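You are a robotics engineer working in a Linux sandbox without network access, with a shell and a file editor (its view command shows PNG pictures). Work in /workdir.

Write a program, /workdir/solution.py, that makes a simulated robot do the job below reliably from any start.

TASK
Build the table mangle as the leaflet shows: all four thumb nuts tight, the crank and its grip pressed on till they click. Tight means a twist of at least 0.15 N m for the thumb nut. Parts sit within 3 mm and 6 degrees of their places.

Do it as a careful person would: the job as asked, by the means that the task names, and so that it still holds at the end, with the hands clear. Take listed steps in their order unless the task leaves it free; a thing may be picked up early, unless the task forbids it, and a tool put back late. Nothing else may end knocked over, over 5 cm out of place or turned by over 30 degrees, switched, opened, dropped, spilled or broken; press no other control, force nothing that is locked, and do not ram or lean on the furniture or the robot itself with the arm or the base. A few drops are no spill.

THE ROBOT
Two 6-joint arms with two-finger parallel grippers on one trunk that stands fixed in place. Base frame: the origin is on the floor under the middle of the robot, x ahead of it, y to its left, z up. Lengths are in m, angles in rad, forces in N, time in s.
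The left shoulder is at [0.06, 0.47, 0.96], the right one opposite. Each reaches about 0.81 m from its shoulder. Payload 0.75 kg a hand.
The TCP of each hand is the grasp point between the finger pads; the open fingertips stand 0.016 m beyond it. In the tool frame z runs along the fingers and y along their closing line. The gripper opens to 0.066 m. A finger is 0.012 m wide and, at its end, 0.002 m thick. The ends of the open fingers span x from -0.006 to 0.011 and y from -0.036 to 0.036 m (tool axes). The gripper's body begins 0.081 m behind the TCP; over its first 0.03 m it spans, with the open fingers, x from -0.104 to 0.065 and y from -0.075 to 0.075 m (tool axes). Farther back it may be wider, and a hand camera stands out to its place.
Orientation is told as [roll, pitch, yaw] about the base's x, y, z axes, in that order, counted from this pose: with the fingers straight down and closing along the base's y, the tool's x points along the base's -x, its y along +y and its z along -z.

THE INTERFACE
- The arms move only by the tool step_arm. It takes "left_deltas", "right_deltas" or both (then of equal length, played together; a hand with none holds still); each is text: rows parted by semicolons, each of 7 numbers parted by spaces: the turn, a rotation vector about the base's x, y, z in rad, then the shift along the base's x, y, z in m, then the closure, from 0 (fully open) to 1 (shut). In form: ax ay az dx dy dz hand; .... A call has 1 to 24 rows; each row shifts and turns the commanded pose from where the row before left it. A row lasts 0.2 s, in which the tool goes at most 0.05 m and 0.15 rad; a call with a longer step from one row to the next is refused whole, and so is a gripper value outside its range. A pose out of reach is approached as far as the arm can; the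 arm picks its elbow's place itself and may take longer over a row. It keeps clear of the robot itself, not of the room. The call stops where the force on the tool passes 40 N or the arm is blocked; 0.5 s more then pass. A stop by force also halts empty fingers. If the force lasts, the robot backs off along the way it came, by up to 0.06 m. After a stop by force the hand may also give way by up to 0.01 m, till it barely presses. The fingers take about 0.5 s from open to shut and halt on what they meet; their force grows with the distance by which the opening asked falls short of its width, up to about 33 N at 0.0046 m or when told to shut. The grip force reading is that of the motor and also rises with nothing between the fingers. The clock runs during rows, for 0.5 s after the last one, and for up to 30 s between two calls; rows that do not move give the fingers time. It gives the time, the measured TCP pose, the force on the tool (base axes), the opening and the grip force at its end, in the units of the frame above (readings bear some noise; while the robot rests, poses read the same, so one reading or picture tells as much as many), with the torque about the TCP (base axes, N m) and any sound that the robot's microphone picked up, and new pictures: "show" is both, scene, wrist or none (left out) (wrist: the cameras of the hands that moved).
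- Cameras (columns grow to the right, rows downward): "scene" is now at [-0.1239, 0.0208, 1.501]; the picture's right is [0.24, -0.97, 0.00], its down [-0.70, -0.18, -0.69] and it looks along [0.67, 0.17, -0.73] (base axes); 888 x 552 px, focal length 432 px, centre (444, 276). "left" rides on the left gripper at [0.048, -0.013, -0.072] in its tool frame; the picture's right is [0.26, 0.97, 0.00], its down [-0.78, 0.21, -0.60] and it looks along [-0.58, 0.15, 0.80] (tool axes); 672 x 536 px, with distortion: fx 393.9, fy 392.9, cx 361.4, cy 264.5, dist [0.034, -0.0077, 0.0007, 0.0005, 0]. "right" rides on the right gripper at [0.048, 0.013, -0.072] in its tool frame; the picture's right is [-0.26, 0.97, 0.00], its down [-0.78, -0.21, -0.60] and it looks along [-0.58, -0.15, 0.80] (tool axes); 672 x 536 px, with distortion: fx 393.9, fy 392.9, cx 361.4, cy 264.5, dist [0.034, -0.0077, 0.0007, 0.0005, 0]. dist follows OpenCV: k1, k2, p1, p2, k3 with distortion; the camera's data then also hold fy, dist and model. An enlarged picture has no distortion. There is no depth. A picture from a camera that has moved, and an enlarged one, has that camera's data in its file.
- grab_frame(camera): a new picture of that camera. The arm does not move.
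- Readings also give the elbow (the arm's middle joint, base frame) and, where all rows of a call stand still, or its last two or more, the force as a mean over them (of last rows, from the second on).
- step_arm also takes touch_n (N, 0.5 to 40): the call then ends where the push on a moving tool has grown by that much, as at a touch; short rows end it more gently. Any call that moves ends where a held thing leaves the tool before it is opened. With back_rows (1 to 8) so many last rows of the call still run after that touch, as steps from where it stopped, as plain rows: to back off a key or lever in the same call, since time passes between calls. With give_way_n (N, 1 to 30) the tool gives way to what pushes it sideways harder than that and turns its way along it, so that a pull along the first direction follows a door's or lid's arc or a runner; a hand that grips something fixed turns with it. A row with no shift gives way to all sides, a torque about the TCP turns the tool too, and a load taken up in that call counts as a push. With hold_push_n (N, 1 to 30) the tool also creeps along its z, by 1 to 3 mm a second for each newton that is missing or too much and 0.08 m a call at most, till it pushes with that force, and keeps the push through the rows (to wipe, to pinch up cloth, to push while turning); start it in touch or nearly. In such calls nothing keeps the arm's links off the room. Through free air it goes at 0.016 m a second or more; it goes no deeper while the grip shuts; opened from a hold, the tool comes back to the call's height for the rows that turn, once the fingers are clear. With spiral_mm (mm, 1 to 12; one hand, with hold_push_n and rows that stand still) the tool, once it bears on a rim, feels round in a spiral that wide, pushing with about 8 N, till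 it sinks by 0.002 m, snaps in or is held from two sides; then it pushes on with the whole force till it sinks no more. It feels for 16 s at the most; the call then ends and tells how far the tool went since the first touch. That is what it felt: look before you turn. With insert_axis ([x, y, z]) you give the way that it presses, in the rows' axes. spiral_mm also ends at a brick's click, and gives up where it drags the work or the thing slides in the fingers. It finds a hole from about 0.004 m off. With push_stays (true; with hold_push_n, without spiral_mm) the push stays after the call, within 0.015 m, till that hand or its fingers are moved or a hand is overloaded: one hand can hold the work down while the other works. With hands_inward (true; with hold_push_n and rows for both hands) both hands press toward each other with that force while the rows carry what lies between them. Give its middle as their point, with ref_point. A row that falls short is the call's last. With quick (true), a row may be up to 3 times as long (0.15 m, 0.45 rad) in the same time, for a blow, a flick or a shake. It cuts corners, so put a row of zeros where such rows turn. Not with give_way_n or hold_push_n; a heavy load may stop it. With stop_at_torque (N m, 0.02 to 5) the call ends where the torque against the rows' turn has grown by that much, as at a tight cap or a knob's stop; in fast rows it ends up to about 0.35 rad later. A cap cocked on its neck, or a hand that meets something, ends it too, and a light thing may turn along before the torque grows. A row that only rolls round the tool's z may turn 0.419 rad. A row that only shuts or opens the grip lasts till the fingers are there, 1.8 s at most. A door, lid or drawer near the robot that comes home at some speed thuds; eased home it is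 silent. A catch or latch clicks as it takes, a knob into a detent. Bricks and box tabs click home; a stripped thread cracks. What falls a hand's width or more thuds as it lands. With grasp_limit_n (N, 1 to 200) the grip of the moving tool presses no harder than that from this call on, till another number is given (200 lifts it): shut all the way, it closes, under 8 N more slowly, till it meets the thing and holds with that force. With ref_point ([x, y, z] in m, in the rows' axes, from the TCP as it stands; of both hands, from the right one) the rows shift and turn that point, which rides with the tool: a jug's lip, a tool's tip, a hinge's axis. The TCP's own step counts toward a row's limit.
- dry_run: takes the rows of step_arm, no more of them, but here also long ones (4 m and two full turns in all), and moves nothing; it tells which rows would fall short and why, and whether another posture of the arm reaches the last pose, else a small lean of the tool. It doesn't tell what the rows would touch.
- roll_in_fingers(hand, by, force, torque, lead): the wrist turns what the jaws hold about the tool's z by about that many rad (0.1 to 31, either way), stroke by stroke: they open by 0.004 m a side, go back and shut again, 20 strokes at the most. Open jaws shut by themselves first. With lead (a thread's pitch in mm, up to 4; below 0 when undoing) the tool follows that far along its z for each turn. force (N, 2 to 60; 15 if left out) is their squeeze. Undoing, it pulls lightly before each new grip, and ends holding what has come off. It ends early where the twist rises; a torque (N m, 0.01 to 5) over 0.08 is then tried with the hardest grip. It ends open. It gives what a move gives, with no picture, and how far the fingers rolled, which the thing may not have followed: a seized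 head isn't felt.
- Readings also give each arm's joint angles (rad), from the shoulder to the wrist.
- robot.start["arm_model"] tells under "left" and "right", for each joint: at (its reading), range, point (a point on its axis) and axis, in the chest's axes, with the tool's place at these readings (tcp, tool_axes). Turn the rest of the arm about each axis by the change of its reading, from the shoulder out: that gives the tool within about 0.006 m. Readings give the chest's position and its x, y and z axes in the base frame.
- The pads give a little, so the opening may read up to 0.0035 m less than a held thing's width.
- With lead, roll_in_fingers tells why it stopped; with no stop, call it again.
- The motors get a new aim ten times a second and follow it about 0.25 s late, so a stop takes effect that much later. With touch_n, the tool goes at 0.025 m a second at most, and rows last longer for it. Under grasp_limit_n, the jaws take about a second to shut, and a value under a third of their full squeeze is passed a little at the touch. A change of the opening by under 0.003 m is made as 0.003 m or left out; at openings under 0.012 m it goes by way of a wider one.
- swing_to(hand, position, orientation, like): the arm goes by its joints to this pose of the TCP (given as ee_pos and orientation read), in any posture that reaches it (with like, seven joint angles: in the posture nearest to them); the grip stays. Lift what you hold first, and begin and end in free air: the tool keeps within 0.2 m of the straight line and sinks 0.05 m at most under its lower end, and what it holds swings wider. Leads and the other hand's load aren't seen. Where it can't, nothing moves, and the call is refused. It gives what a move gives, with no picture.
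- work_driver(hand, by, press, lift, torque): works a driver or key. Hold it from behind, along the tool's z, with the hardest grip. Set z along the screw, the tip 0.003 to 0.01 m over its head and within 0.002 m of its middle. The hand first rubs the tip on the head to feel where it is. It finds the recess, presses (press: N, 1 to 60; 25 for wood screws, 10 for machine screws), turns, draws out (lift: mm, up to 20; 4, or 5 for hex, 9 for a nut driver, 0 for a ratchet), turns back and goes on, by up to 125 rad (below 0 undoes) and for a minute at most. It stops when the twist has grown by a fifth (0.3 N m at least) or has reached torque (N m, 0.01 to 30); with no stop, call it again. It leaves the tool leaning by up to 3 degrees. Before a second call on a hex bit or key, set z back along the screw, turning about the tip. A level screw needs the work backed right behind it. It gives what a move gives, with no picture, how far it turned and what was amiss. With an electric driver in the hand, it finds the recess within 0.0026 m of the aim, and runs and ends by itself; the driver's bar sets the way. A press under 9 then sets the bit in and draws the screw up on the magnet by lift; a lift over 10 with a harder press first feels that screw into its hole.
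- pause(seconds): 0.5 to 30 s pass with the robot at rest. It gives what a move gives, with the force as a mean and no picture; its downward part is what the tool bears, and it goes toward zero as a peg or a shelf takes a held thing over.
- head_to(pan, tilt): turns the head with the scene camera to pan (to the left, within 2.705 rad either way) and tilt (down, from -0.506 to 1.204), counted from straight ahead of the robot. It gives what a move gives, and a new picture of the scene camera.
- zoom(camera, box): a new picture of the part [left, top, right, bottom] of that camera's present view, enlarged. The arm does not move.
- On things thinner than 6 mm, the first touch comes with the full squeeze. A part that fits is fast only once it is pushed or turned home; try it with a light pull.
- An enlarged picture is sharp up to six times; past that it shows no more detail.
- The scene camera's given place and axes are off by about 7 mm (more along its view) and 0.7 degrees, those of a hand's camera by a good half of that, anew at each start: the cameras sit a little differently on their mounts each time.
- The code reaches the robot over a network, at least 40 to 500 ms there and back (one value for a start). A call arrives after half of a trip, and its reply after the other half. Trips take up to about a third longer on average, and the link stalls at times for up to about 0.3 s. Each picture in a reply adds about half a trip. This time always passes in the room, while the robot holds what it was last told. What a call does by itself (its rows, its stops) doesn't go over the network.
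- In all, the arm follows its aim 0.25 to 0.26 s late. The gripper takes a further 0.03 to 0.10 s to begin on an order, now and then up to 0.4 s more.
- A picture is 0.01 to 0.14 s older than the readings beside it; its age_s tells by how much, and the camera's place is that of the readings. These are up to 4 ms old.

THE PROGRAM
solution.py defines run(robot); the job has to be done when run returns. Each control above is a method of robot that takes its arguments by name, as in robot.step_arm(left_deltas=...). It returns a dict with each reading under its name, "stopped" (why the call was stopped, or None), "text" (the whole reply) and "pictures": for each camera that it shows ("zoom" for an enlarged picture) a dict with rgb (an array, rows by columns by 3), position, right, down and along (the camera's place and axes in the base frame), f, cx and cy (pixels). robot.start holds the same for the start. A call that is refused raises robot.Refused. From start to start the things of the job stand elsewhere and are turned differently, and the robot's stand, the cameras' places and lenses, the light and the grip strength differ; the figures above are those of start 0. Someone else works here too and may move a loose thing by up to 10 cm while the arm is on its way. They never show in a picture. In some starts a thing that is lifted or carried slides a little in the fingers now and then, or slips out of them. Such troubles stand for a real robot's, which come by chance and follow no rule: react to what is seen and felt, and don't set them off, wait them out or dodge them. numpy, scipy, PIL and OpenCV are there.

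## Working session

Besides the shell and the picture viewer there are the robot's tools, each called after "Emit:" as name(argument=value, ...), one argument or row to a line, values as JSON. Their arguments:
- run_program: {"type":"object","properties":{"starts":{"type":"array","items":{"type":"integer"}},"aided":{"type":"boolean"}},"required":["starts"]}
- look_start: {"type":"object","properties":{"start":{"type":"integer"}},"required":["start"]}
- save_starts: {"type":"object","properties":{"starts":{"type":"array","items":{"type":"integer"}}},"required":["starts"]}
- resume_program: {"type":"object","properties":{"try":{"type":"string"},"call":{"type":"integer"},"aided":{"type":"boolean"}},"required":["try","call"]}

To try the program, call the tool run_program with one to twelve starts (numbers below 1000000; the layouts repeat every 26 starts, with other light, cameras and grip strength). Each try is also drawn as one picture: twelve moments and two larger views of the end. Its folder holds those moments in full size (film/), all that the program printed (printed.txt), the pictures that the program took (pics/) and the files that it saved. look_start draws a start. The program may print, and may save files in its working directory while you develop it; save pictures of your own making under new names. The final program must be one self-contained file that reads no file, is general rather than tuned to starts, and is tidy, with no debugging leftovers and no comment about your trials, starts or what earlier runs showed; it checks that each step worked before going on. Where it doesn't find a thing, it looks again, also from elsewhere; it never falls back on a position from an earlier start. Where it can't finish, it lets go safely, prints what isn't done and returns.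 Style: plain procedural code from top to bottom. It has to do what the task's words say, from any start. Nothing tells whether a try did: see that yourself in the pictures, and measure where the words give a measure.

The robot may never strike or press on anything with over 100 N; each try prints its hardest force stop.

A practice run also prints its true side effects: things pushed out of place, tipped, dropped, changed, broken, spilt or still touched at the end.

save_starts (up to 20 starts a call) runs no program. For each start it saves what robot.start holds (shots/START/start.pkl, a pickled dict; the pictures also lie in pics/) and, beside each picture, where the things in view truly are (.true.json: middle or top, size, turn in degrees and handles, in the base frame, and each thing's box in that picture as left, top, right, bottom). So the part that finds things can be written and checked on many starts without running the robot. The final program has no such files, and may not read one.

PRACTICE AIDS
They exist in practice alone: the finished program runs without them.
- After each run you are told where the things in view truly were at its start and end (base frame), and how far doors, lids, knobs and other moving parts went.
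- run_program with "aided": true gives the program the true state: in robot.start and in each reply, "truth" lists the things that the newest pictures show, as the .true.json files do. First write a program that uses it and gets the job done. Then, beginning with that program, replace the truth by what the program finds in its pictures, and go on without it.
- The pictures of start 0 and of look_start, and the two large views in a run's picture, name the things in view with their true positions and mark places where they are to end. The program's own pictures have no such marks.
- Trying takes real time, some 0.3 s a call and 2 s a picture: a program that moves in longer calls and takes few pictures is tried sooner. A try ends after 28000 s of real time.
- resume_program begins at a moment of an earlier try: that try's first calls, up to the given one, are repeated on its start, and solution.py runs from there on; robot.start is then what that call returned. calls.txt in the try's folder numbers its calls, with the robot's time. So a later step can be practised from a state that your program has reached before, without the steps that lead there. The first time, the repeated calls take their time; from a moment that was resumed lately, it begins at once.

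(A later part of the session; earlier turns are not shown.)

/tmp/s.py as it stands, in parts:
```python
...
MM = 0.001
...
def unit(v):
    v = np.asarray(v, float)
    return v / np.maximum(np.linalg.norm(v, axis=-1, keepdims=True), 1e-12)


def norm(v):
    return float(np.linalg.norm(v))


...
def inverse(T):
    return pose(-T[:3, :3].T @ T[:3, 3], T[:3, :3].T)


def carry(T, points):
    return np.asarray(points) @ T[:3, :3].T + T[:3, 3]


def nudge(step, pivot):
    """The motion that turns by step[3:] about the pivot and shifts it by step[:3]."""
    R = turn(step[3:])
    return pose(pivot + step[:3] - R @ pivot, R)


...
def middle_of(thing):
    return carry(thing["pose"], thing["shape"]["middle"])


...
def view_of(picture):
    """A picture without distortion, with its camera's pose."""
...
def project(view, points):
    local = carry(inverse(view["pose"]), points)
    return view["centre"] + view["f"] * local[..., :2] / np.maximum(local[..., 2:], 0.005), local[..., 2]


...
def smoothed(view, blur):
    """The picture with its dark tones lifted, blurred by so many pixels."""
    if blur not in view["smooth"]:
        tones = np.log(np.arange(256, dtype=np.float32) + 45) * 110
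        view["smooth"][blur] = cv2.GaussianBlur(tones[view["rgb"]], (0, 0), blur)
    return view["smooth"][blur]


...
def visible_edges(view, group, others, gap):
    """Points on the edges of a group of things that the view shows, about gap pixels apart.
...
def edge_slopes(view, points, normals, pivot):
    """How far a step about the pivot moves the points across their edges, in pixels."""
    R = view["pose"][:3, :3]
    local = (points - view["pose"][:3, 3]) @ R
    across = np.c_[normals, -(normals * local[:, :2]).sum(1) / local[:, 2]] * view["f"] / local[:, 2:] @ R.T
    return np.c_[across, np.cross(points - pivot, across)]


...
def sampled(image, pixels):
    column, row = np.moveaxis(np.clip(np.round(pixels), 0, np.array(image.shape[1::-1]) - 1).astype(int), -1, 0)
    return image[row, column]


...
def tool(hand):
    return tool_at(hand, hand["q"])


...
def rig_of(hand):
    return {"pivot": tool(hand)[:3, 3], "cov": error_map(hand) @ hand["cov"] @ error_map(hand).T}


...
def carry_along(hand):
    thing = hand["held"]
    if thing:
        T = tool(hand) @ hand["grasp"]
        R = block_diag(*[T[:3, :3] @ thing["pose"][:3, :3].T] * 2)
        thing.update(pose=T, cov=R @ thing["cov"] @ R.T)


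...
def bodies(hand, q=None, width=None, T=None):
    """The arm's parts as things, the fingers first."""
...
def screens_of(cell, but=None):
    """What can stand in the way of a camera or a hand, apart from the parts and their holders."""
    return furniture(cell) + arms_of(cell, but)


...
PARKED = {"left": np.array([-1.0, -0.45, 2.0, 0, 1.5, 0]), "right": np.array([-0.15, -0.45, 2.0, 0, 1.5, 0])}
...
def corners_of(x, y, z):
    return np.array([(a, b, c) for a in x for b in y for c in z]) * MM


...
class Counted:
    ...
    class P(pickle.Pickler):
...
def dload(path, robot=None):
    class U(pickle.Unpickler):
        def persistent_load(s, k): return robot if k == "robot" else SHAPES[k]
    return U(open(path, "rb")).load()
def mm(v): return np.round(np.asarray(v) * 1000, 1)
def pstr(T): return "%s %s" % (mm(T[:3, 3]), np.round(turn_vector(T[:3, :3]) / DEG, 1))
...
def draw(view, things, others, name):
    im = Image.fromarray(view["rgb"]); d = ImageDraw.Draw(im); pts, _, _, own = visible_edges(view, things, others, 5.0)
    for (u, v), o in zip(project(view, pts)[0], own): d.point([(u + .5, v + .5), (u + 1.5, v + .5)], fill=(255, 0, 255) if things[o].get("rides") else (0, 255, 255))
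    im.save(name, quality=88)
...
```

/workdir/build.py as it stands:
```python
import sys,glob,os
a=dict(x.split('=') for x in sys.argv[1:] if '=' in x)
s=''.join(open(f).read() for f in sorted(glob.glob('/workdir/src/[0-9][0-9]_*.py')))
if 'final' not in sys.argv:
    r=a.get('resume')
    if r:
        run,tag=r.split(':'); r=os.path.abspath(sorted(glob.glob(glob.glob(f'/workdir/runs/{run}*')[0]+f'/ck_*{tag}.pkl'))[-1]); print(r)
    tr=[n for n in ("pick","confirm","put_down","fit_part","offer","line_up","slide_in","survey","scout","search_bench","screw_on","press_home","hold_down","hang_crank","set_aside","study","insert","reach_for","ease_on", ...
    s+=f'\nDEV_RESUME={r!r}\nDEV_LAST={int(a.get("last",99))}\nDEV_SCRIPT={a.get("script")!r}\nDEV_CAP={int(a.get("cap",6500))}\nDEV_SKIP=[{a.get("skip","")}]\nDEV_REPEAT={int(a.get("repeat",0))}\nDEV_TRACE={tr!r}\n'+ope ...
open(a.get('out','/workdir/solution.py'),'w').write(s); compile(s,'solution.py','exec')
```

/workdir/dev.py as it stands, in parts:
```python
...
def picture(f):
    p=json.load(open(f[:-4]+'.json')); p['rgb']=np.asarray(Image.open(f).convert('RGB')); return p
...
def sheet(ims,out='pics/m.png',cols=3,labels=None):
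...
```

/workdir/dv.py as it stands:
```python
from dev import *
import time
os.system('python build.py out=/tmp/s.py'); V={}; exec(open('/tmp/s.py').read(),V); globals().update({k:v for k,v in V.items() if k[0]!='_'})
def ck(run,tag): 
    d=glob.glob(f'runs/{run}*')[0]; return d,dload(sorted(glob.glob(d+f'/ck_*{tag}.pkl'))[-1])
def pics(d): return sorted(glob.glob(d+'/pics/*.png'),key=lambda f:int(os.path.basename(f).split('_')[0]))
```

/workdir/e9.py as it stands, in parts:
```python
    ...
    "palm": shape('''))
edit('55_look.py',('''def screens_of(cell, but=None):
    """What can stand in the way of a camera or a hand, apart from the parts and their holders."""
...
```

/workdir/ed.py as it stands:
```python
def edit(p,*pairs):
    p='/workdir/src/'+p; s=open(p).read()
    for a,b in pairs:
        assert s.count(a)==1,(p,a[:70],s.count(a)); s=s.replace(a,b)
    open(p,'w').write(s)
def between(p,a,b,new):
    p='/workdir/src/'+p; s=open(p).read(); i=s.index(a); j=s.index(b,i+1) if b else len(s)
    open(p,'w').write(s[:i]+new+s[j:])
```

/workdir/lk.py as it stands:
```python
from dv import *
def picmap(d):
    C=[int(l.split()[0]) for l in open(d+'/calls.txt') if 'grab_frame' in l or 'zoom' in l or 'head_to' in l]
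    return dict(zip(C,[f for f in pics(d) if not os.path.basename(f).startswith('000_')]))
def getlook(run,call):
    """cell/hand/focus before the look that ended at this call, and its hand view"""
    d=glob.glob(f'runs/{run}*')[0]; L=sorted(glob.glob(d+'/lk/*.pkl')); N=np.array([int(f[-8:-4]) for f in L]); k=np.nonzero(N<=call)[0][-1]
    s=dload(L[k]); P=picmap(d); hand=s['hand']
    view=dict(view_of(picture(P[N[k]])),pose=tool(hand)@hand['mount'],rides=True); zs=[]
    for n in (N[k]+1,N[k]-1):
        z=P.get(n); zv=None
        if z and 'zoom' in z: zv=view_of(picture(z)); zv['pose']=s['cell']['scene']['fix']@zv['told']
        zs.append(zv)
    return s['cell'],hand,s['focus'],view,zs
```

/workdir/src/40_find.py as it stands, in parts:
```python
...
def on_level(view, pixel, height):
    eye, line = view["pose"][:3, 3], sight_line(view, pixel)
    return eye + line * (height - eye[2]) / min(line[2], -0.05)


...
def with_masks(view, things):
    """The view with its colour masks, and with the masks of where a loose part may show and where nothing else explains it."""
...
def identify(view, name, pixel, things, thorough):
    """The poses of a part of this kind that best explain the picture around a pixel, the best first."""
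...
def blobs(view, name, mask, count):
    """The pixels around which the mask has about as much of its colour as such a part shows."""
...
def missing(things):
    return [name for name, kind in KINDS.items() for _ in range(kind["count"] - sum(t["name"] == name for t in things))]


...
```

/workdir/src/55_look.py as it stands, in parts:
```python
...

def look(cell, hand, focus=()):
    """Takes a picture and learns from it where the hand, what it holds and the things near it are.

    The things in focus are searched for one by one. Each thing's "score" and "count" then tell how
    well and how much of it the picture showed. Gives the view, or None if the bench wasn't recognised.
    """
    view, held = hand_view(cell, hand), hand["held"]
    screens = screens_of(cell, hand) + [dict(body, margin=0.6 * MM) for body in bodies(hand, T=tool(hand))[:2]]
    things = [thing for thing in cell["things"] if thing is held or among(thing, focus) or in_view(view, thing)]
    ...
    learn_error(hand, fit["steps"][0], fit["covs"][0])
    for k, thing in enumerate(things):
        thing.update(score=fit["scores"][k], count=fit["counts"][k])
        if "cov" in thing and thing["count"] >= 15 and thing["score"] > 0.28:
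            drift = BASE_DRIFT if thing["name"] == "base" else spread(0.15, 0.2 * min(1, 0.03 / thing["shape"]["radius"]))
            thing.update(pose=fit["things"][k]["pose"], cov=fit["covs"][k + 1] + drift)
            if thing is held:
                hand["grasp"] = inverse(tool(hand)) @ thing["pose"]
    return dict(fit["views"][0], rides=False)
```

View /workdir/runs/042_start350/film.png

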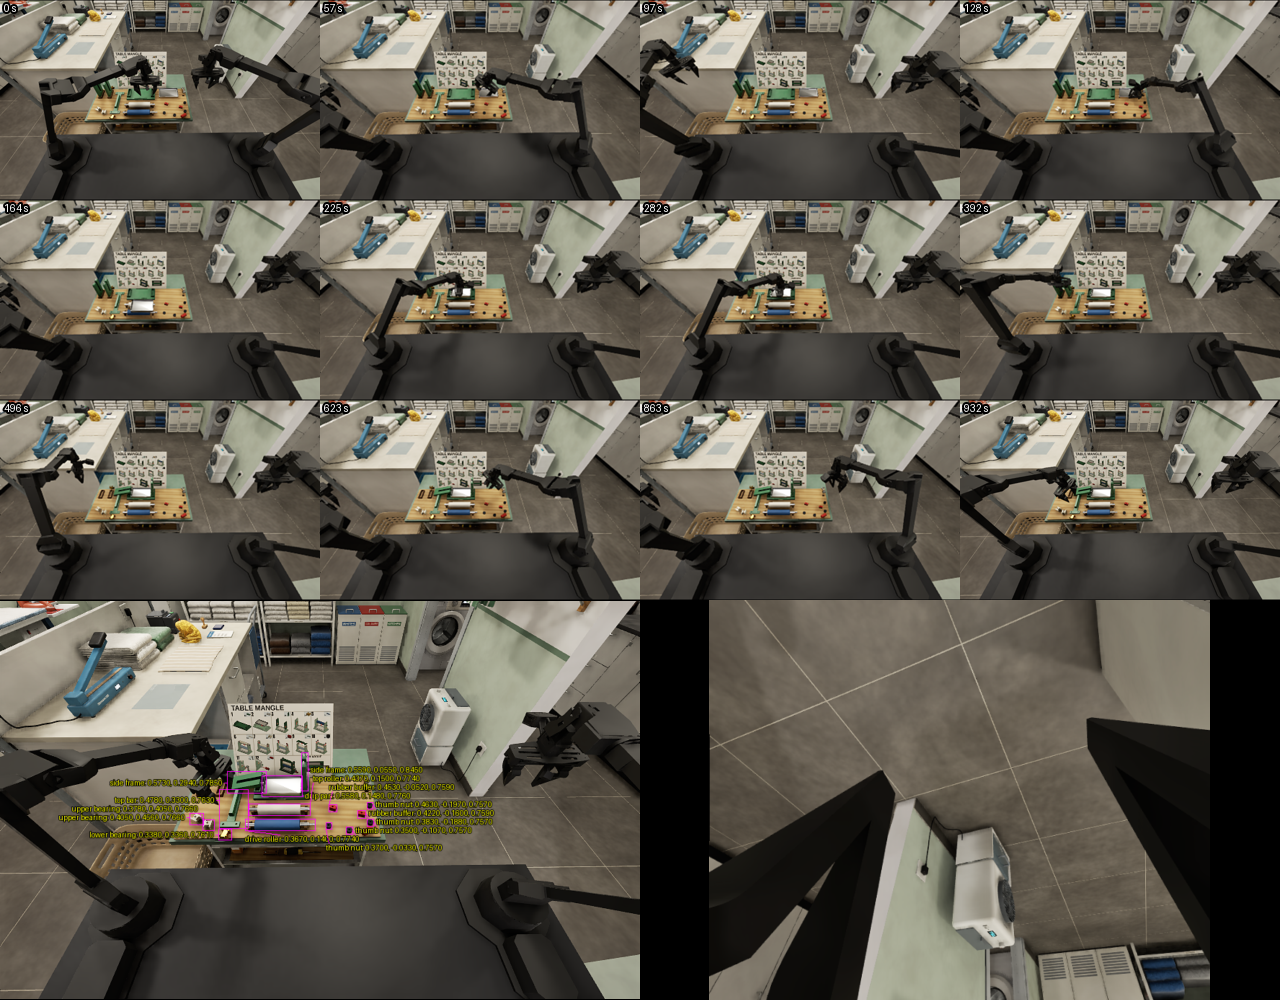

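```bash
cd /workdir; cat > w91.py <<'EOF'
from lk import *
d=glob.glob('runs/042_start350')[0]; P=picmap(d)
a=[Image.open(P[k]).convert('RGB') for k in sorted(P) if 258<=k<=263][:2]
cell,hand,focus,view,zs=getlook('042_start338',200)
z=zs[0]; draw(z,[hand['held'],cell['mounted']['base',0]],bodies(hand,T=tool(hand)),'/tmp/a.jpg')
cell,hand,focus,view,zs=getlook('042_start338',228)
z=zs[0]; draw(z,[hand['held'],cell['mounted']['base',0]],bodies(hand,T=tool(hand)),'/tmp/b.jpg')
ims=a+[Image.open('/tmp/a.jpg'),Image.open('/tmp/b.jpg')]
print([i.size for i in ims]); sheet(ims,cols=2,labels=[1,2,3,4])
EOF
python w91.py; sed -n 1,66p src/25_parts.py; rm -rf ov lk log.txt
```

```text
[(672, 536), (888, 552), (888, 552), (888, 552)]


# ---------------------------------------------------------------- what is known of each kind of part

def spins(axis, count):
    return [turn(axis * 2 * np.pi * k / count) for k in range(count)]


def around(axis, centres, width, depth, cost=0.0):
    """Pinches across a cylinder, from all sides."""
    return [(centre, R @ X, width, depth, cost) for centre in centres for R in spins(axis, 24)[:12]]


# count; colour; the turns that leave it looking the same; the directions that point down when it
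# lies stably; where its holder keeps it; and its pinches: middle (mm), closing line, width (mm), how
# far the fingertips pass that middle (mm), cost.
KINDS = {
    "drip pan": dict(
        count=1, colour="steel", same=spins(Z, 2), downs=[-Z], homes=[],
        pinches=[((s * 48.3, y, 11), X, 1.4, 2, abs(y) / 60) for s in BOTH for y in (-55, -28, 0, 28, 55)]
        + [((x, s * 77.3, 11), Y, 1.4, 2, 0.7 + abs(x) / 60) for s in BOTH for x in (-25, 0, 25)]),
    "frame": dict(
        count=2, colour="green", same=spins(Z, 2), downs=[-Z, Y], homes=[spot(5.2, y, 0) for y in (255, 330)],
        pinches=[((s * 21, 0, z), Y, 16, 2, cost) for s in BOTH for z, cost in ((110, 0), (95, 0.2))]
        + [((s * 22.3, 0, 85), X, 27.4, 3, 5) for s in BOTH]),
    "lower bearing": dict(
        count=2, colour="brass", same=spins(Z, 2), downs=[-Z, Z, Y, X], homes=[],
        pinches=[((0, 0, 8.5), Y, 27.2, 1, 0), ((0, 0, 9.5), X, 16.1, 1, 1), ((0, 0, 5), Y, 27.2, 1, 0.5)]
        + [((s * 10, 0, 13), Y, 27.2, 1, 2) for s in BOTH] + [((0, s * 11, 12), X, 32, 1, 2.5) for s in BOTH]),
    "upper bearing": dict(
        count=2, colour="cream", same=spins(Z, 2), downs=[-Z, Y, X], homes=[],
        pinches=[((0, 0, 14), Y, 27.2, 1, 0), ((0, 0, 16), X, 16.1, 1, 1), ((0, 0, 18), Y, 27.2, 1, 0.7)]
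        + [((s * 10, 0, 14), Y, 27.2, 1, 2) for s in BOTH] + [((0, s * 11, 14), X, 32, 1, 2.5) for s in BOTH]),
    "drive roller": dict(
        count=1, colour="blue", same=spins(Y, 24), axis=Y, downs=[-Z], homes=[spot(-191.2, 0, 24)],
        pinches=[pinch for y in (-28, -14, 0, 14, 28) for pinch in around(Y, [(0, y, 0)], 40, 5, abs(y) / 25)]),
    "top roller": dict(
        count=1, colour="cream", same=spins(Y, 24), axis=Y, downs=[-Z], homes=[spot(-121.2, 0, 24)],
        pinches=[pinch for y in (-28, -14, 0, 14, 28) for pinch in around(Y, [(0, y, 0)], 40, 5, abs(y) / 25)]),
    "buffer": dict(
        count=2, colour="red", same=spins(Z, 2) + [turn(np.pi * X), turn(np.pi * Y)], downs=[-Z, X, Y], homes=[],
        pinches=[((0, 0, 8.8), Y, 27.8, 1, 0), ((0, 0, 8.8), X, 15.8, 1, 0.3), ((0, 0, 8.8), Z, 17.6, 1, 0.3)]),
    "top bar": dict(
        count=1, colour="green", same=spins(Z, 2), downs=[-Z], homes=[],
        pinches=[((0, y, 15), X, 16, 1, abs(y) / 25) for y in (-30, -15, 0, 15, 30)]),
    "thumb nut": dict(
        count=4, colour="black", same=spins(Z, 24), axis=Z, downs=[-Z, Z, X], homes=[],
        pinches=around(Z, [(0, 0, 9)], 21.6, 1.5)),
    "crank": dict(
        count=1, colour="steel", same=[np.eye(3)], downs=[unit([1, 0, -0.076]), unit([-1, 0, -0.076]), Y],
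        homes=[spot(35.3, -347, 0, np.column_stack([-Y, -Z, X]))],
        pinches=around(Y, [(0, -11, 0)], 22, 2.5) + around(Y, [(0, -7, 0)], 22, 2.5, 0.4) + around(Y, [(0, -4.5, 0)], 22, 2.5, 1)
        + around(Y, [PIN - 9.3 * Y], 8, 1.5, 2.5) + [((0, -18, -22), X, 13.2, 2, 2), ((0, -18, -24), Y, 7.3, 3, 2)]),
    "grip": dict(
        count=1, colour="red", same=spins(Y, 24), axis=Y, downs=[-Z, Y], homes=[],
        pinches=around(Y, [(0, -22, 0)], 22, 2.5) + around(Y, [(0, -29, 0)], 22, 2.5, 0.4)),
}


def thing_at(name, T, **more):
    return dict(name=name, shape=SHAPES[name], pose=T, **more)


def centred(name, R, middle):
    """The pose of a part that is turned by R and has its middle at the given point."""
    return pose(middle - R @ SHAPES[name]["middle"], R)
```

View /workdir/pics/m.png

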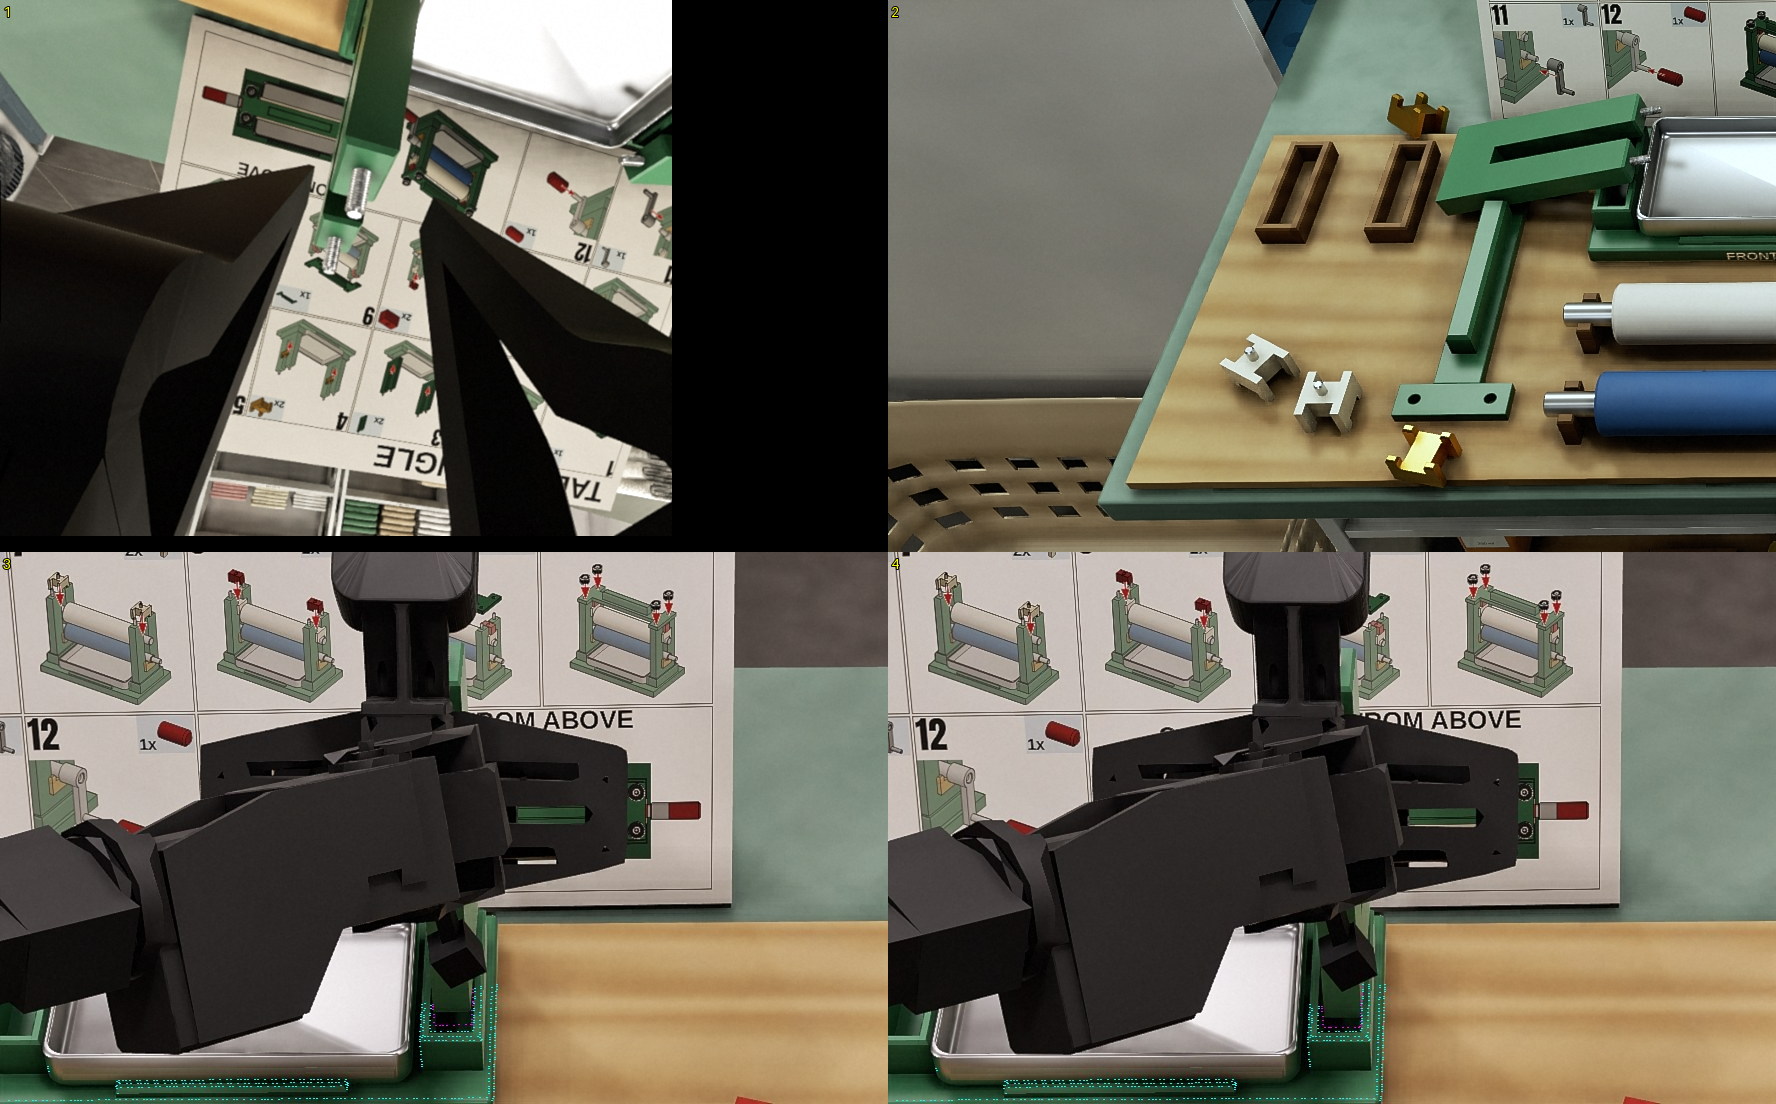

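```bash
cd /workdir; cat > w92.py <<'EOF'
from lk import *
ims=[]
for run,call in (('042_start338',151),('042_start338',157),('042_start338',200),('042_start338',228),('042_start338',399),('042_start364',160),('042_start364',170),('042_start362',145)):
    try: cell,hand,focus,view,zs=getlook(run,call)
    except Exception as e: print(e); continue
    z=zs[0]
    if z is None: print('no zoom',run,call); continue
    part=hand['held']; p=project(z,carry(part['pose'],np.array([-.03,0,0])))[0].astype(int)
    x0,y0=p[0]-55,min(p[1]-80,552-130)
    crop=Image.fromarray(z['rgb']).crop((x0,y0,x0+110,y0+130)).point(lambda v:255*(v/255)**.6).resize((440,520),Image.LANCZOS); dr=ImageDraw.Draw(crop)
    pts,_,_,own=visible_edges(z,[part,cell['mounted']['base',0]],bodies(hand,T=tool(hand)),4.0)
    for (u,v),o in zip(project(z,pts)[0],own):
        u,v=(u+.5-x0)*4,(v+.5-y0)*4; dr.ellipse((u-1,v-1,u+1,v+1),fill=(255,0,255) if o==0 else (0,255,255))
    ims.append(crop); print(run,call,pstr(part['pose']),z['f'],np.sqrt(part['cov'].diagonal())*[1e3,1e3,1e3,57,57,57],np.sqrt(rig_of(hand)['cov'].diagonal())*[1e3,1e3,1e3,57,57,57])
sheet(ims,cols=4,labels=list(range(len(ims))))
EOF
python w92.py; rm -rf ov lk log.txt
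```

```text
042_start338 151 [  1.2 -94.   59.7] [0.2 0.1 0.3] 2292.5 [1.1 0.2 0.8 0.2 1.2 0.2] [3.1 2.5 2.6 0.6 0.6 0.6]
042_start338 157 [  0.  -96.6  43.7] [-0.3 -0.3 -0.2] 2292.5 [1.1 0.2 0.8 0.2 1.2 0.2] [2.1 0.8 2.  0.3 0.5 0.4]
042_start338 200 [ -0.1 -96.   39.2] [-0.2 -0.2 -0.3] 2292.5 [1.1 0.2 0.8 0.2 1.2 0.2] [1.8 1.  2.  0.4 0.5 0.4]
042_start338 228 [ -0.1 -96.3  37.7] [-0.  -0.2 -0.3] 2292.5 [1.1 0.2 0.9 0.2 1.2 0.2] [1.8 0.9 2.  0.3 0.4 0.4]
042_start338 399 [  5.1 -95.1  47.8] [ 0.7 -1.  -0.2] 2292.5 [1.1 0.2 0.9 0.2 1.2 0.2] [2.  1.7 2.1 0.5 0.5 0.5]
042_start364 160 [  0.2 -95.1  40.8] [0.2 0.3 0.2] 2138.3 [1.  0.2 0.8 0.2 1.2 0.2] [1.9 0.6 1.9 0.2 0.3 0.2]
042_start364 170 [  2.  -94.2  19.4] [-0.6 -0.5  0.6] 2138.3 [1.1 0.2 0.9 0.2 1.2 0.2] [1.9 0.8 1.9 0.3 0.4 0.3]
no zoom 042_start362 145
```

View /workdir/pics/m.png

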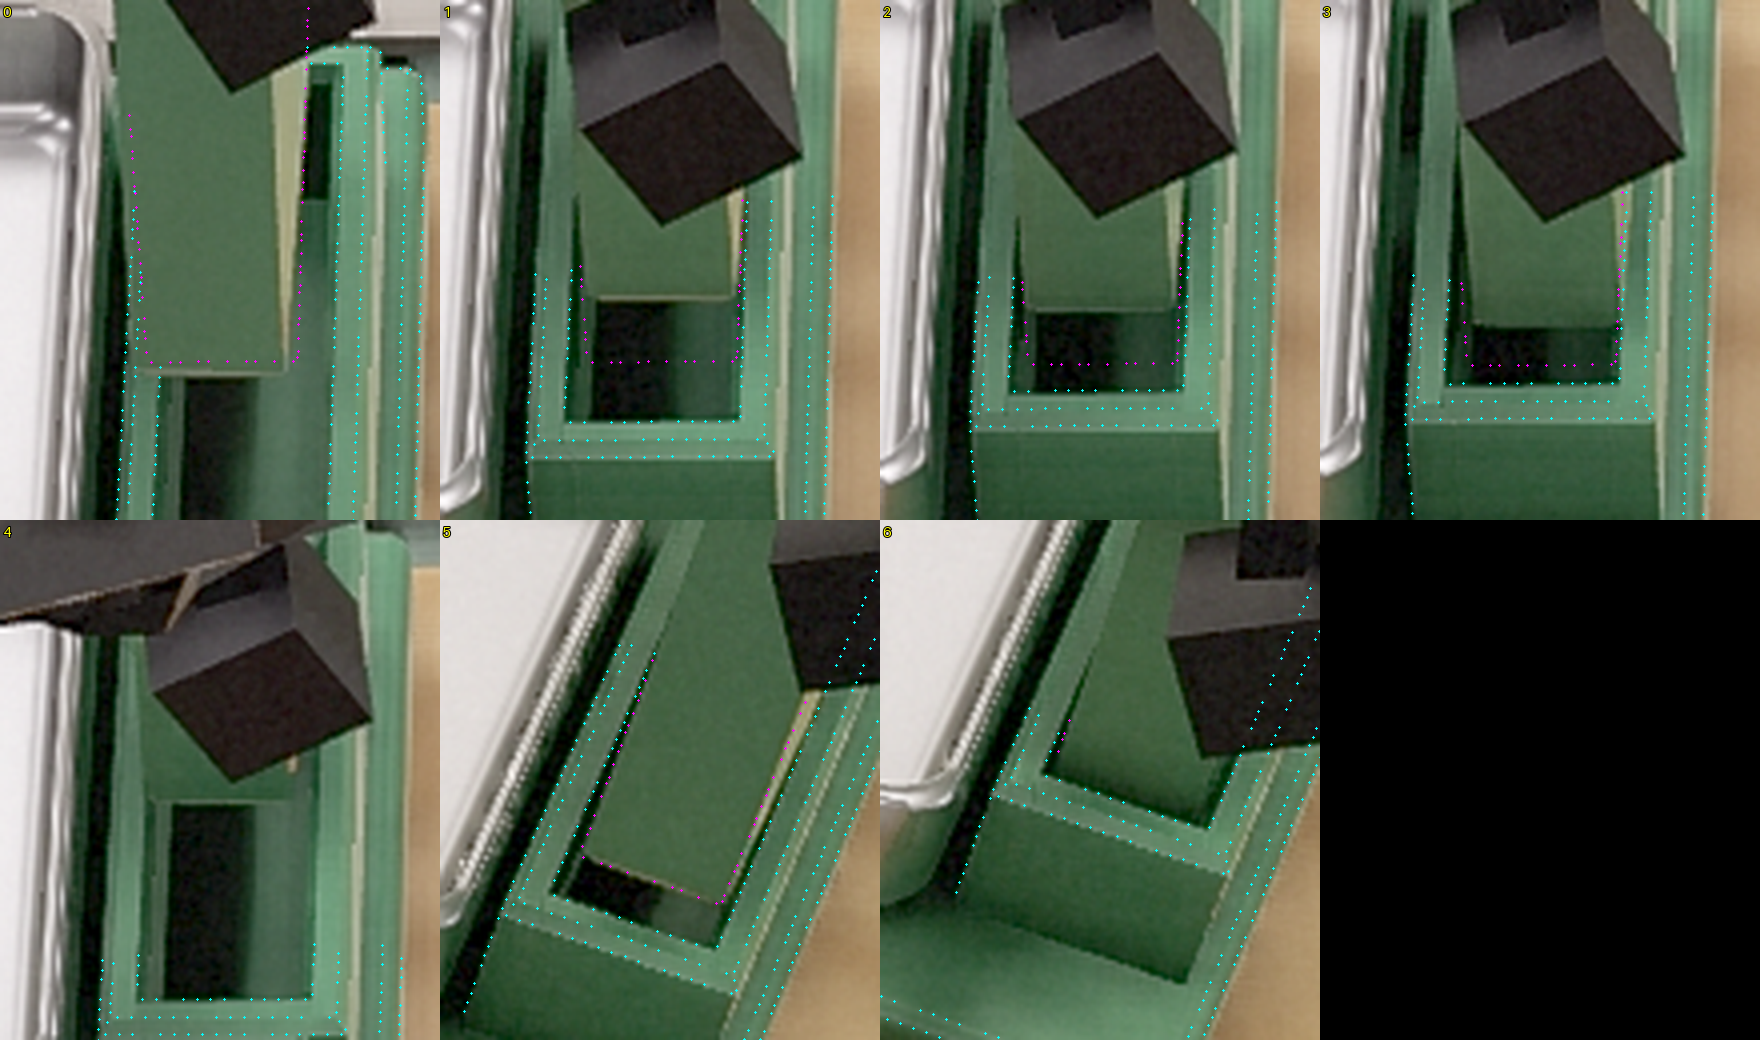

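```bash
cd /workdir; python build.py final; cat > e10.py <<'EOF'
from ed import *
edit('55_look.py',('''def look(cell, hand, focus=()):''','''def find_foot(cell, hand, view):
    """Sets the held frame's foot where the head sees its near edge, green against the dark mouth of the socket."""
    frame, back = hand["held"], inverse(cell["mounted"]["base", 0]["pose"])
    edge = carry(frame["pose"], corners_of([-36 * np.sign(frame["pose"][0, 0])], range(-6, 7), [0]))
    pixels, shifts = project(view, edge)[0], np.arange(-15, 15.1, 0.25) * MM
    away = (project(view, edge + MM * X)[0] - pixels).mean(0)
    face, mouth = (sampled(smoothed(view, 0.7), pixels + (shifts / MM + side)[:, None, None] * away).mean(1) for side in (1.2, -1.2))
    inside = np.array([carry(back, on_level(view, pixels[6] + shift / MM * away, 36 * MM))[0] for shift in shifts]) > -36.5 * MM
    contrast = (face - mouth).mean(1) * inside * (face[:, 1] - face[:, 0] > 12)
    if contrast.max() > 30:
        slope = edge_slopes(view, edge[6:7], unit(away)[None], middle_of(frame))[0]
        step = frame["cov"] @ slope * shifts[contrast.argmax()] / MM * norm(away) / (slope @ frame["cov"] @ slope + 0.5)
        hand["grasp"] = inverse(tool(hand)) @ nudge(step, middle_of(frame)) @ frame["pose"]
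        carry_along(hand)


def look(cell, hand, focus=()):'''),
('''    return dict(fit["views"][0], rides=False)
''','''    if watched and watched[0]["name"] == "frame":
        find_foot(cell, hand, views[1])
    return dict(fit["views"][0], rides=False)
'''))
EOF
python e10.py; cat > w93.py <<'EOF'
from lk import *
import inspect as I
src=open('src/55_look.py').read(); src=src[src.index('def find_foot'):src.index('def look(')].replace("    if contrast.max() > 30:","    o=np.sort(contrast[np.abs(shifts-shifts[contrast.argmax()])>.003]); print('  peak %.0f at %.1f, next %.0f, green %.0f'%(contrast.max(),shifts[contrast.argmax()]*1e3,o[-1],(face[:,1]-face[:,0])[contrast.argmax()]),end=' ')\n    if contrast.max() > 30:")
exec(src)
for run in ('042_start338','042_start364','042_start362','042_start350'):
    d=glob.glob('runs/'+run)[0]; P=picmap(d); n=0
    for f in sorted(glob.glob(d+'/lk/*.pkl')):
        c=int(f[-8:-4])
        if c+1 not in P or 'zoom' not in P[c+1] or c<120 or (run[-3:]=='338' and 300<c<520): continue
        s=dload(f)
        if not s['hand']['held'] or s['hand']['held']['name']!='frame' or not s['focus']: continue
        cell,hand=s['cell'],s['hand']; z=view_of(picture(P[c+1])); z['pose']=cell['scene']['fix']@z['told']
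        print(run[-3:],c,pstr(hand['held']['pose']),end=''); find_foot(cell,hand,z); print('->',pstr(hand['held']['pose']))
EOF
python w93.py; rm -rf ov lk log.txt
```

```text
338 150 [  1.2 -94.   59.7] [0.2 0.1 0.3]  peak 51 at -2.3, next 2, green 18 -> [ -1.  -94.   59.1] [0.2 1.1 0.3]
338 153 [ -1.5 -95.4  44.5] [ 0.1  0.1 -0.1]  peak 51 at 7.5, next 3, green 21 -> [  5.9 -95.5  46.5] [ 0.  -3.1 -0.2]
338 156 [  0.  -96.6  43.7] [-0.3 -0.3 -0.2]  peak 51 at 8.5, next 5, green 13 -> [  8.4 -96.8  46. ] [-0.4 -4.1 -0.3]
338 163 [  0.3 -94.7  40. ] [ 0.  -0.2 -0.5]  peak 42 at 8.2, next 7, green 20 -> [  8.5 -94.9  42.2] [-0.1 -3.8 -0.6]
338 170 [ -0.7 -96.   38.1] [-0.3  0.  -0.4]  peak 42 at 6.5, next 9, green 24 -> [  5.8 -96.2  39.8] [-0.4 -2.9 -0.4]
338 177 [ -0.7 -93.2  35.3] [0.2 0.5 0.5]  peak 35 at 10.2, next 7, green 32 -> [  9.6 -93.4  38.1] [ 0.1 -4.2  0.4]
338 182 [  0.1 -95.2  40.2] [0.1 0.  0.1]  peak 38 at 9.8, next 5, green 22 -> [  9.9 -95.4  42.9] [-0.  -4.4  0. ]
338 186 [  6.2 -94.3  36. ] [-0.  -1.5 -0. ]  peak 23 at 9.2, next 6, green 29 -> [  6.2 -94.3  36. ] [-0.  -1.5 -0. ]
338 191 [  5.7 -93.4  36.6] [ 0.1 -1.4 -0. ]  peak 26 at 9.2, next 6, green 37 -> [  5.7 -93.4  36.6] [ 0.1 -1.4 -0. ]
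338 194 [  7.6 -93.   41.5] [-0.  -2.   0.2]  peak 32 at 8.8, next 4, green 34 -> [ 15.9 -93.1  44. ] [-0.1 -5.7  0.1]
338 199 [ -0.1 -96.   39.2] [-0.2 -0.2 -0.3]  peak 38 at 7.8, next 7, green 26 -> [  7.5 -96.2  41.3] [-0.3 -3.7 -0.3]
338 203 [  4.2 -96.7  37.6] [-0.6 -0.9 -0. ]  peak 26 at 8.2, next 7, green 35 -> [  4.2 -96.7  37.6] [-0.6 -0.9 -0. ]
338 208 [  4.4 -95.9  35.8] [-0.1 -1.  -0.3]  peak 28 at 8.0, next 7, green 35 -> [  4.4 -95.9  35.8] [-0.1 -1.  -0.3]
338 211 [  5.3 -94.2  48.4] [ 0.2 -1.2 -0.2]  peak 39 at 7.8, next 3, green 23 -> [ 12.8 -94.4  50.6] [ 0.2 -4.6 -0.3]
338 214 [ -0.6 -96.8  49.8] [-0.3 -0.  -0.4]  peak 56 at 7.5, next 2, green 18 -> [  6.8 -97.   51.8] [-0.4 -3.3 -0.5]
338 217 [  0.9 -97.5  41. ] [-0.5 -0.3 -0.1]  peak 48 at 5.8, next 5, green 22 -> [  6.6 -97.6  42.6] [-0.6 -2.8 -0.2]
338 223 [ -0.2 -95.5  40.5] [-0.   0.  -0.3]  peak 48 at 6.0, next 6, green 24 -> [  5.7 -95.6  42.1] [-0.1 -2.7 -0.3]
338 227 [ -0.1 -96.3  37.7] [-0.  -0.2 -0.3]  peak 39 at 6.0, next 8, green 29 -> [  5.8 -96.4  39.4] [-0.1 -2.9 -0.4]
338 232 [  2.7 -96.4  35.1] [ 0.3 -0.8 -0.6]  peak 27 at 9.8, next 6, green 33 -> [  2.7 -96.4  35.1] [ 0.3 -0.8 -0.6]
338 235 [  3.7 -96.1  37.1] [ 0.5 -1.1 -0.5]  peak 31 at 8.2, next 6, green 35 -> [ 11.7 -96.4  39.5] [ 0.4 -4.7 -0.6]
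338 242 [  2.1 -95.4  39.9] [-0.1 -0.5 -0.3]  peak 37 at 7.5, next 4, green 29 -> [  9.5 -95.6  42. ] [-0.2 -3.8 -0.3]
338 249 [  2.1 -93.1  37.2] [ 0.1  0.1 -0.3]  peak 41 at 6.5, next 6, green 31 -> [  8.5 -93.3  38.9] [ 0.  -2.8 -0.3]
338 256 [  2.  -93.9  38.3] [-0.2 -0.  -0.2]  peak 38 at 8.8, next 8, green 32 -> [ 10.6 -94.1  40.7] [-0.3 -3.9 -0.2]
338 260 [  6.1 -97.8  37.7] [ 0.1 -0.8 -1. ]  peak 28 at 7.5, next 5, green 33 -> [  6.1 -97.8  37.7] [ 0.1 -0.8 -1. ]
338 265 [  9.5 -98.5  38.6] [-0.2 -1.2 -1. ]  peak 30 at 4.8, next 7, green 34 -> [  9.5 -98.5  38.6] [-0.2 -1.2 -1. ]
338 268 [   9.2 -102.    47. ] [-0.4 -0.5 -1.5]  peak 40 at 5.8, next 3, green 27 -> [  14.8 -102.2   48.5] [-0.5 -3.1 -1.5]
338 275 [  5.3 -99.6  70.7] [-0.9 -0.5 -0.2]  peak 63 at 5.5, next 1, green 16 -> [ 10.7 -99.7  72.2] [-1.  -2.9 -0.2]
338 278 [  0.6 -91.   50.5] [-0.1 -0.3  0. ]  peak 46 at 5.2, next 2, green 14 -> [  5.8 -91.1  51.9] [-0.1 -2.6 -0. ]
338 281 [  0.8 -94.1  37.4] [ 0.1  0.2 -0.3]  peak 47 at 6.0, next 5, green 28 -> [  6.8 -94.3  39. ] [ 0.1 -2.4 -0.3]
338 288 [ -0.3 -96.4  39.3] [ 0.2  0.1 -0.2]  peak 46 at 6.2, next 7, green 22 -> [  5.8 -96.5  40.9] [ 0.2 -2.6 -0.3]
338 295 [  0.2 -95.2  39.7] [ 0.4  0.  -0.2]  peak 48 at 5.2, next 5, green 23 -> [  5.4 -95.3  41.1] [ 0.3 -2.3 -0.2]
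338 299 [  6.  -95.7  36.5] [-0.  -0.9 -0.7]  peak 33 at 6.2, next 6, green 33 -> [ 12.1 -95.9  38.3] [-0.1 -3.7 -0.8]
338 541 [ -2.  -93.6  55.3] [ 0.5  0.  -0.7]  peak 41 at 6.2, next 3, green 18 -> [  4.1 -93.7  57.2] [ 0.5 -3.  -0.8]
364 138 [ -1.8 -94.4  61.3] [0.3 0.5 0.1]  peak 31 at -2.3, next 4, green 22 -> [ -4.  -94.4  60.7] [0.3 1.5 0.1]
364 141 [  1.9 -94.2  47.7] [-0.1 -0.2  0.2]  peak 41 at -2.0, next 2, green 16 -> [ -0.1 -94.2  47.1] [-0.1  0.7  0.2]
364 144 [ -0.1 -95.2  39.3] [ 0.  -0.  -0.2]  peak 45 at 0.0, next 4, green 19 -> [ -0.1 -95.2  39.3] [ 0.  -0.  -0.2]
364 148 [  0.1 -95.2  38.9] [ 0.   0.5 -0.2]  peak 46 at -0.5, next 4, green 19 -> [ -0.4 -95.2  38.7] [ 0.   0.7 -0.2]
364 155 [  0.2 -95.1  40.8] [0.2 0.3 0.2]  peak 47 at -0.8, next 2, green 16 -> [ -0.6 -95.1  40.6] [0.2 0.6 0.2]
364 162 [ -0.1 -94.4  40.6] [ 0.2  0.2 -0.2]  peak 49 at -0.2, next 1, green 15 -> [ -0.3 -94.4  40.5] [ 0.2  0.3 -0.2]
364 166 [  1.6 -94.   32.9] [-0.4 -0.4  0.4]  peak 17 at 2.3, next 8, green 30 -> [  1.6 -94.   32.9] [-0.4 -0.4  0.4]
364 170 [  2.  -94.2  19.4] [-0.6 -0.5  0.6]  peak 8 at 15.0, next -0, green 28 -> [  2.  -94.2  19.4] [-0.6 -0.5  0.6]
364 175 [  1.4 -94.6  15.7] [-0.6 -0.3  0.3]  peak -0 at -15.0, next -0, green 38 -> [  1.4 -94.6  15.7] [-0.6 -0.3  0.3]
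```

```bash
cd /workdir; cat > w94.py <<'EOF'
from lk import *
d,c=ck('042_start350','s02'); cell=c['cell']; P=picmap(d)
for h in cell['hands'].values(): h['q']=PARKED[h['side']].copy()
views=[]
for k in sorted(P):
    if 258<k<=263 and 'zoom' in P[k]:
        z=view_of(picture(P[k])); z['pose']=cell['scene']['fix']@z['told']; views.append(z)
things=cell['things']+screens_of(cell); print(len(views),missing(cell['things']))
for v in views:
    v=with_masks(v,things)
    for pixel in blobs(v,'frame',v['colours']['green']*v['unexplained'],4):
        t=time.time(); r=identify(v,'frame',pixel,things,True)
        print(pixel,'%.1fs'%(time.time()-t),[(mm(middle_of(x)),np.round(x['pose'][:3,2],2),np.round(x['pose'][:3,1],2),round(x['rating'],2),x['leaning']) for x in r[:3]])
EOF
python w94.py; rm -rf ov lk log.txt
```

```text
3 ['frame']
[632.5 167. ] 0.3s [(array([ 42.1, 154.2,   8. ]), array([ 0.3, -1. ,  0. ]), array([ 0., -0., -1.]), 0.61, False), (array([ 37.7, 170.7,   8. ]), array([-0.3,  1. , -0. ]), array([ 0., -0., -1.]), 0.52, False)]
[615. 150.] 0.1s [(array([ 43.1, 150.7,   8. ]), array([ 0.3, -1. ,  0. ]), array([ 0., -0., -1.]), 0.59, False), (array([ 37.9, 170.1,   8. ]), array([-0.3,  1. , -0. ]), array([ 0., -0., -1.]), 0.51, False)]
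[735. 495.] 1.6s [(array([-271.3,   40.7,   43.5]), array([ 0.2, -0.9, -0.3]), array([ 0.9, -0. ,  0.5]), 0.53, True), (array([-281.7,   62.2,   56.4]), array([ 0.4,  0.6, -0.7]), array([-0.8, -0.1, -0.6]), 0.32, True), (array([-266.7,   89.3,   26.8]), array([ 0.1,  1. , -0.1]), array([-0.9,  0. , -0.4]), 0.28, True)]
[870.5  66. ] 0.1s [(array([  93. , -214.2,   79. ]), array([0., 0., 1.]), array([ 0.3,  1. , -0. ]), 0.13, False), (array([  60.4, -202.2,    8. ]), array([ 0.4,  0.9, -0. ]), array([ 0., -0., -1.]), 0.07, False)]
[298. 169.] 0.1s [(array([ 42.1, 154.2,   8. ]), array([ 0.3, -1. ,  0. ]), array([ 0., -0., -1.]), 0.61, False), (array([ 37.6, 170.8,   8. ]), array([-0.3,  1. , -0. ]), array([ 0.,  0., -1.]), 0.52, False)]
[285. 150.] 0.1s [(array([ 41.8, 155.2,   8. ]), array([ 0.3, -1. ,  0. ]), array([ 0.,  0., -1.]), 0.61, False), (array([ 37.8, 170.3,   8. ]), array([-0.3,  1. , -0. ]), array([ 0.,  0., -1.]), 0.52, False)]
[435. 510.] 1.1s [(array([-272.7,  -16.1,   32.4]), array([ 0. ,  1. , -0.1]), array([-0.9,  0. , -0.3]), 0.33, True), (array([-275.5,   45.6,   41.5]), array([ 0.1, -0.9, -0.3]), array([0.9, 0. , 0.4]), 0.31, True), (array([-281.1,   65.4,   56.2]), array([ 0.5,  0.6, -0.7]), array([-0.8, -0. , -0.6]), 0.29, True)]
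[465.  60.] 0.1s [(array([ 102.5, -281.5,    8. ]), array([-0.1, -1. ,  0. ]), array([-0., -0., -1.]), 0.09, False), (array([ 114.3, -305.4,   -2. ]), array([0., 1., 0.]), array([ 0.,  0., -1.]), 0.08, False)]
[570. 495.] 1.2s [(array([-272.7, -277.9,   44.4]), array([ 0.2, -0.9, -0.3]), array([0.9, 0. , 0.5]), 0.48, True), (array([-281.4, -272.8,   58.9]), array([ 0.5,  0.4, -0.8]), array([0.8, 0.1, 0.6]), 0.35, True), (array([-280.6, -273.4,   59.4]), array([-0.3,  0.8,  0.5]), array([ 0.8, -0. ,  0.5]), 0.34, True)]
```

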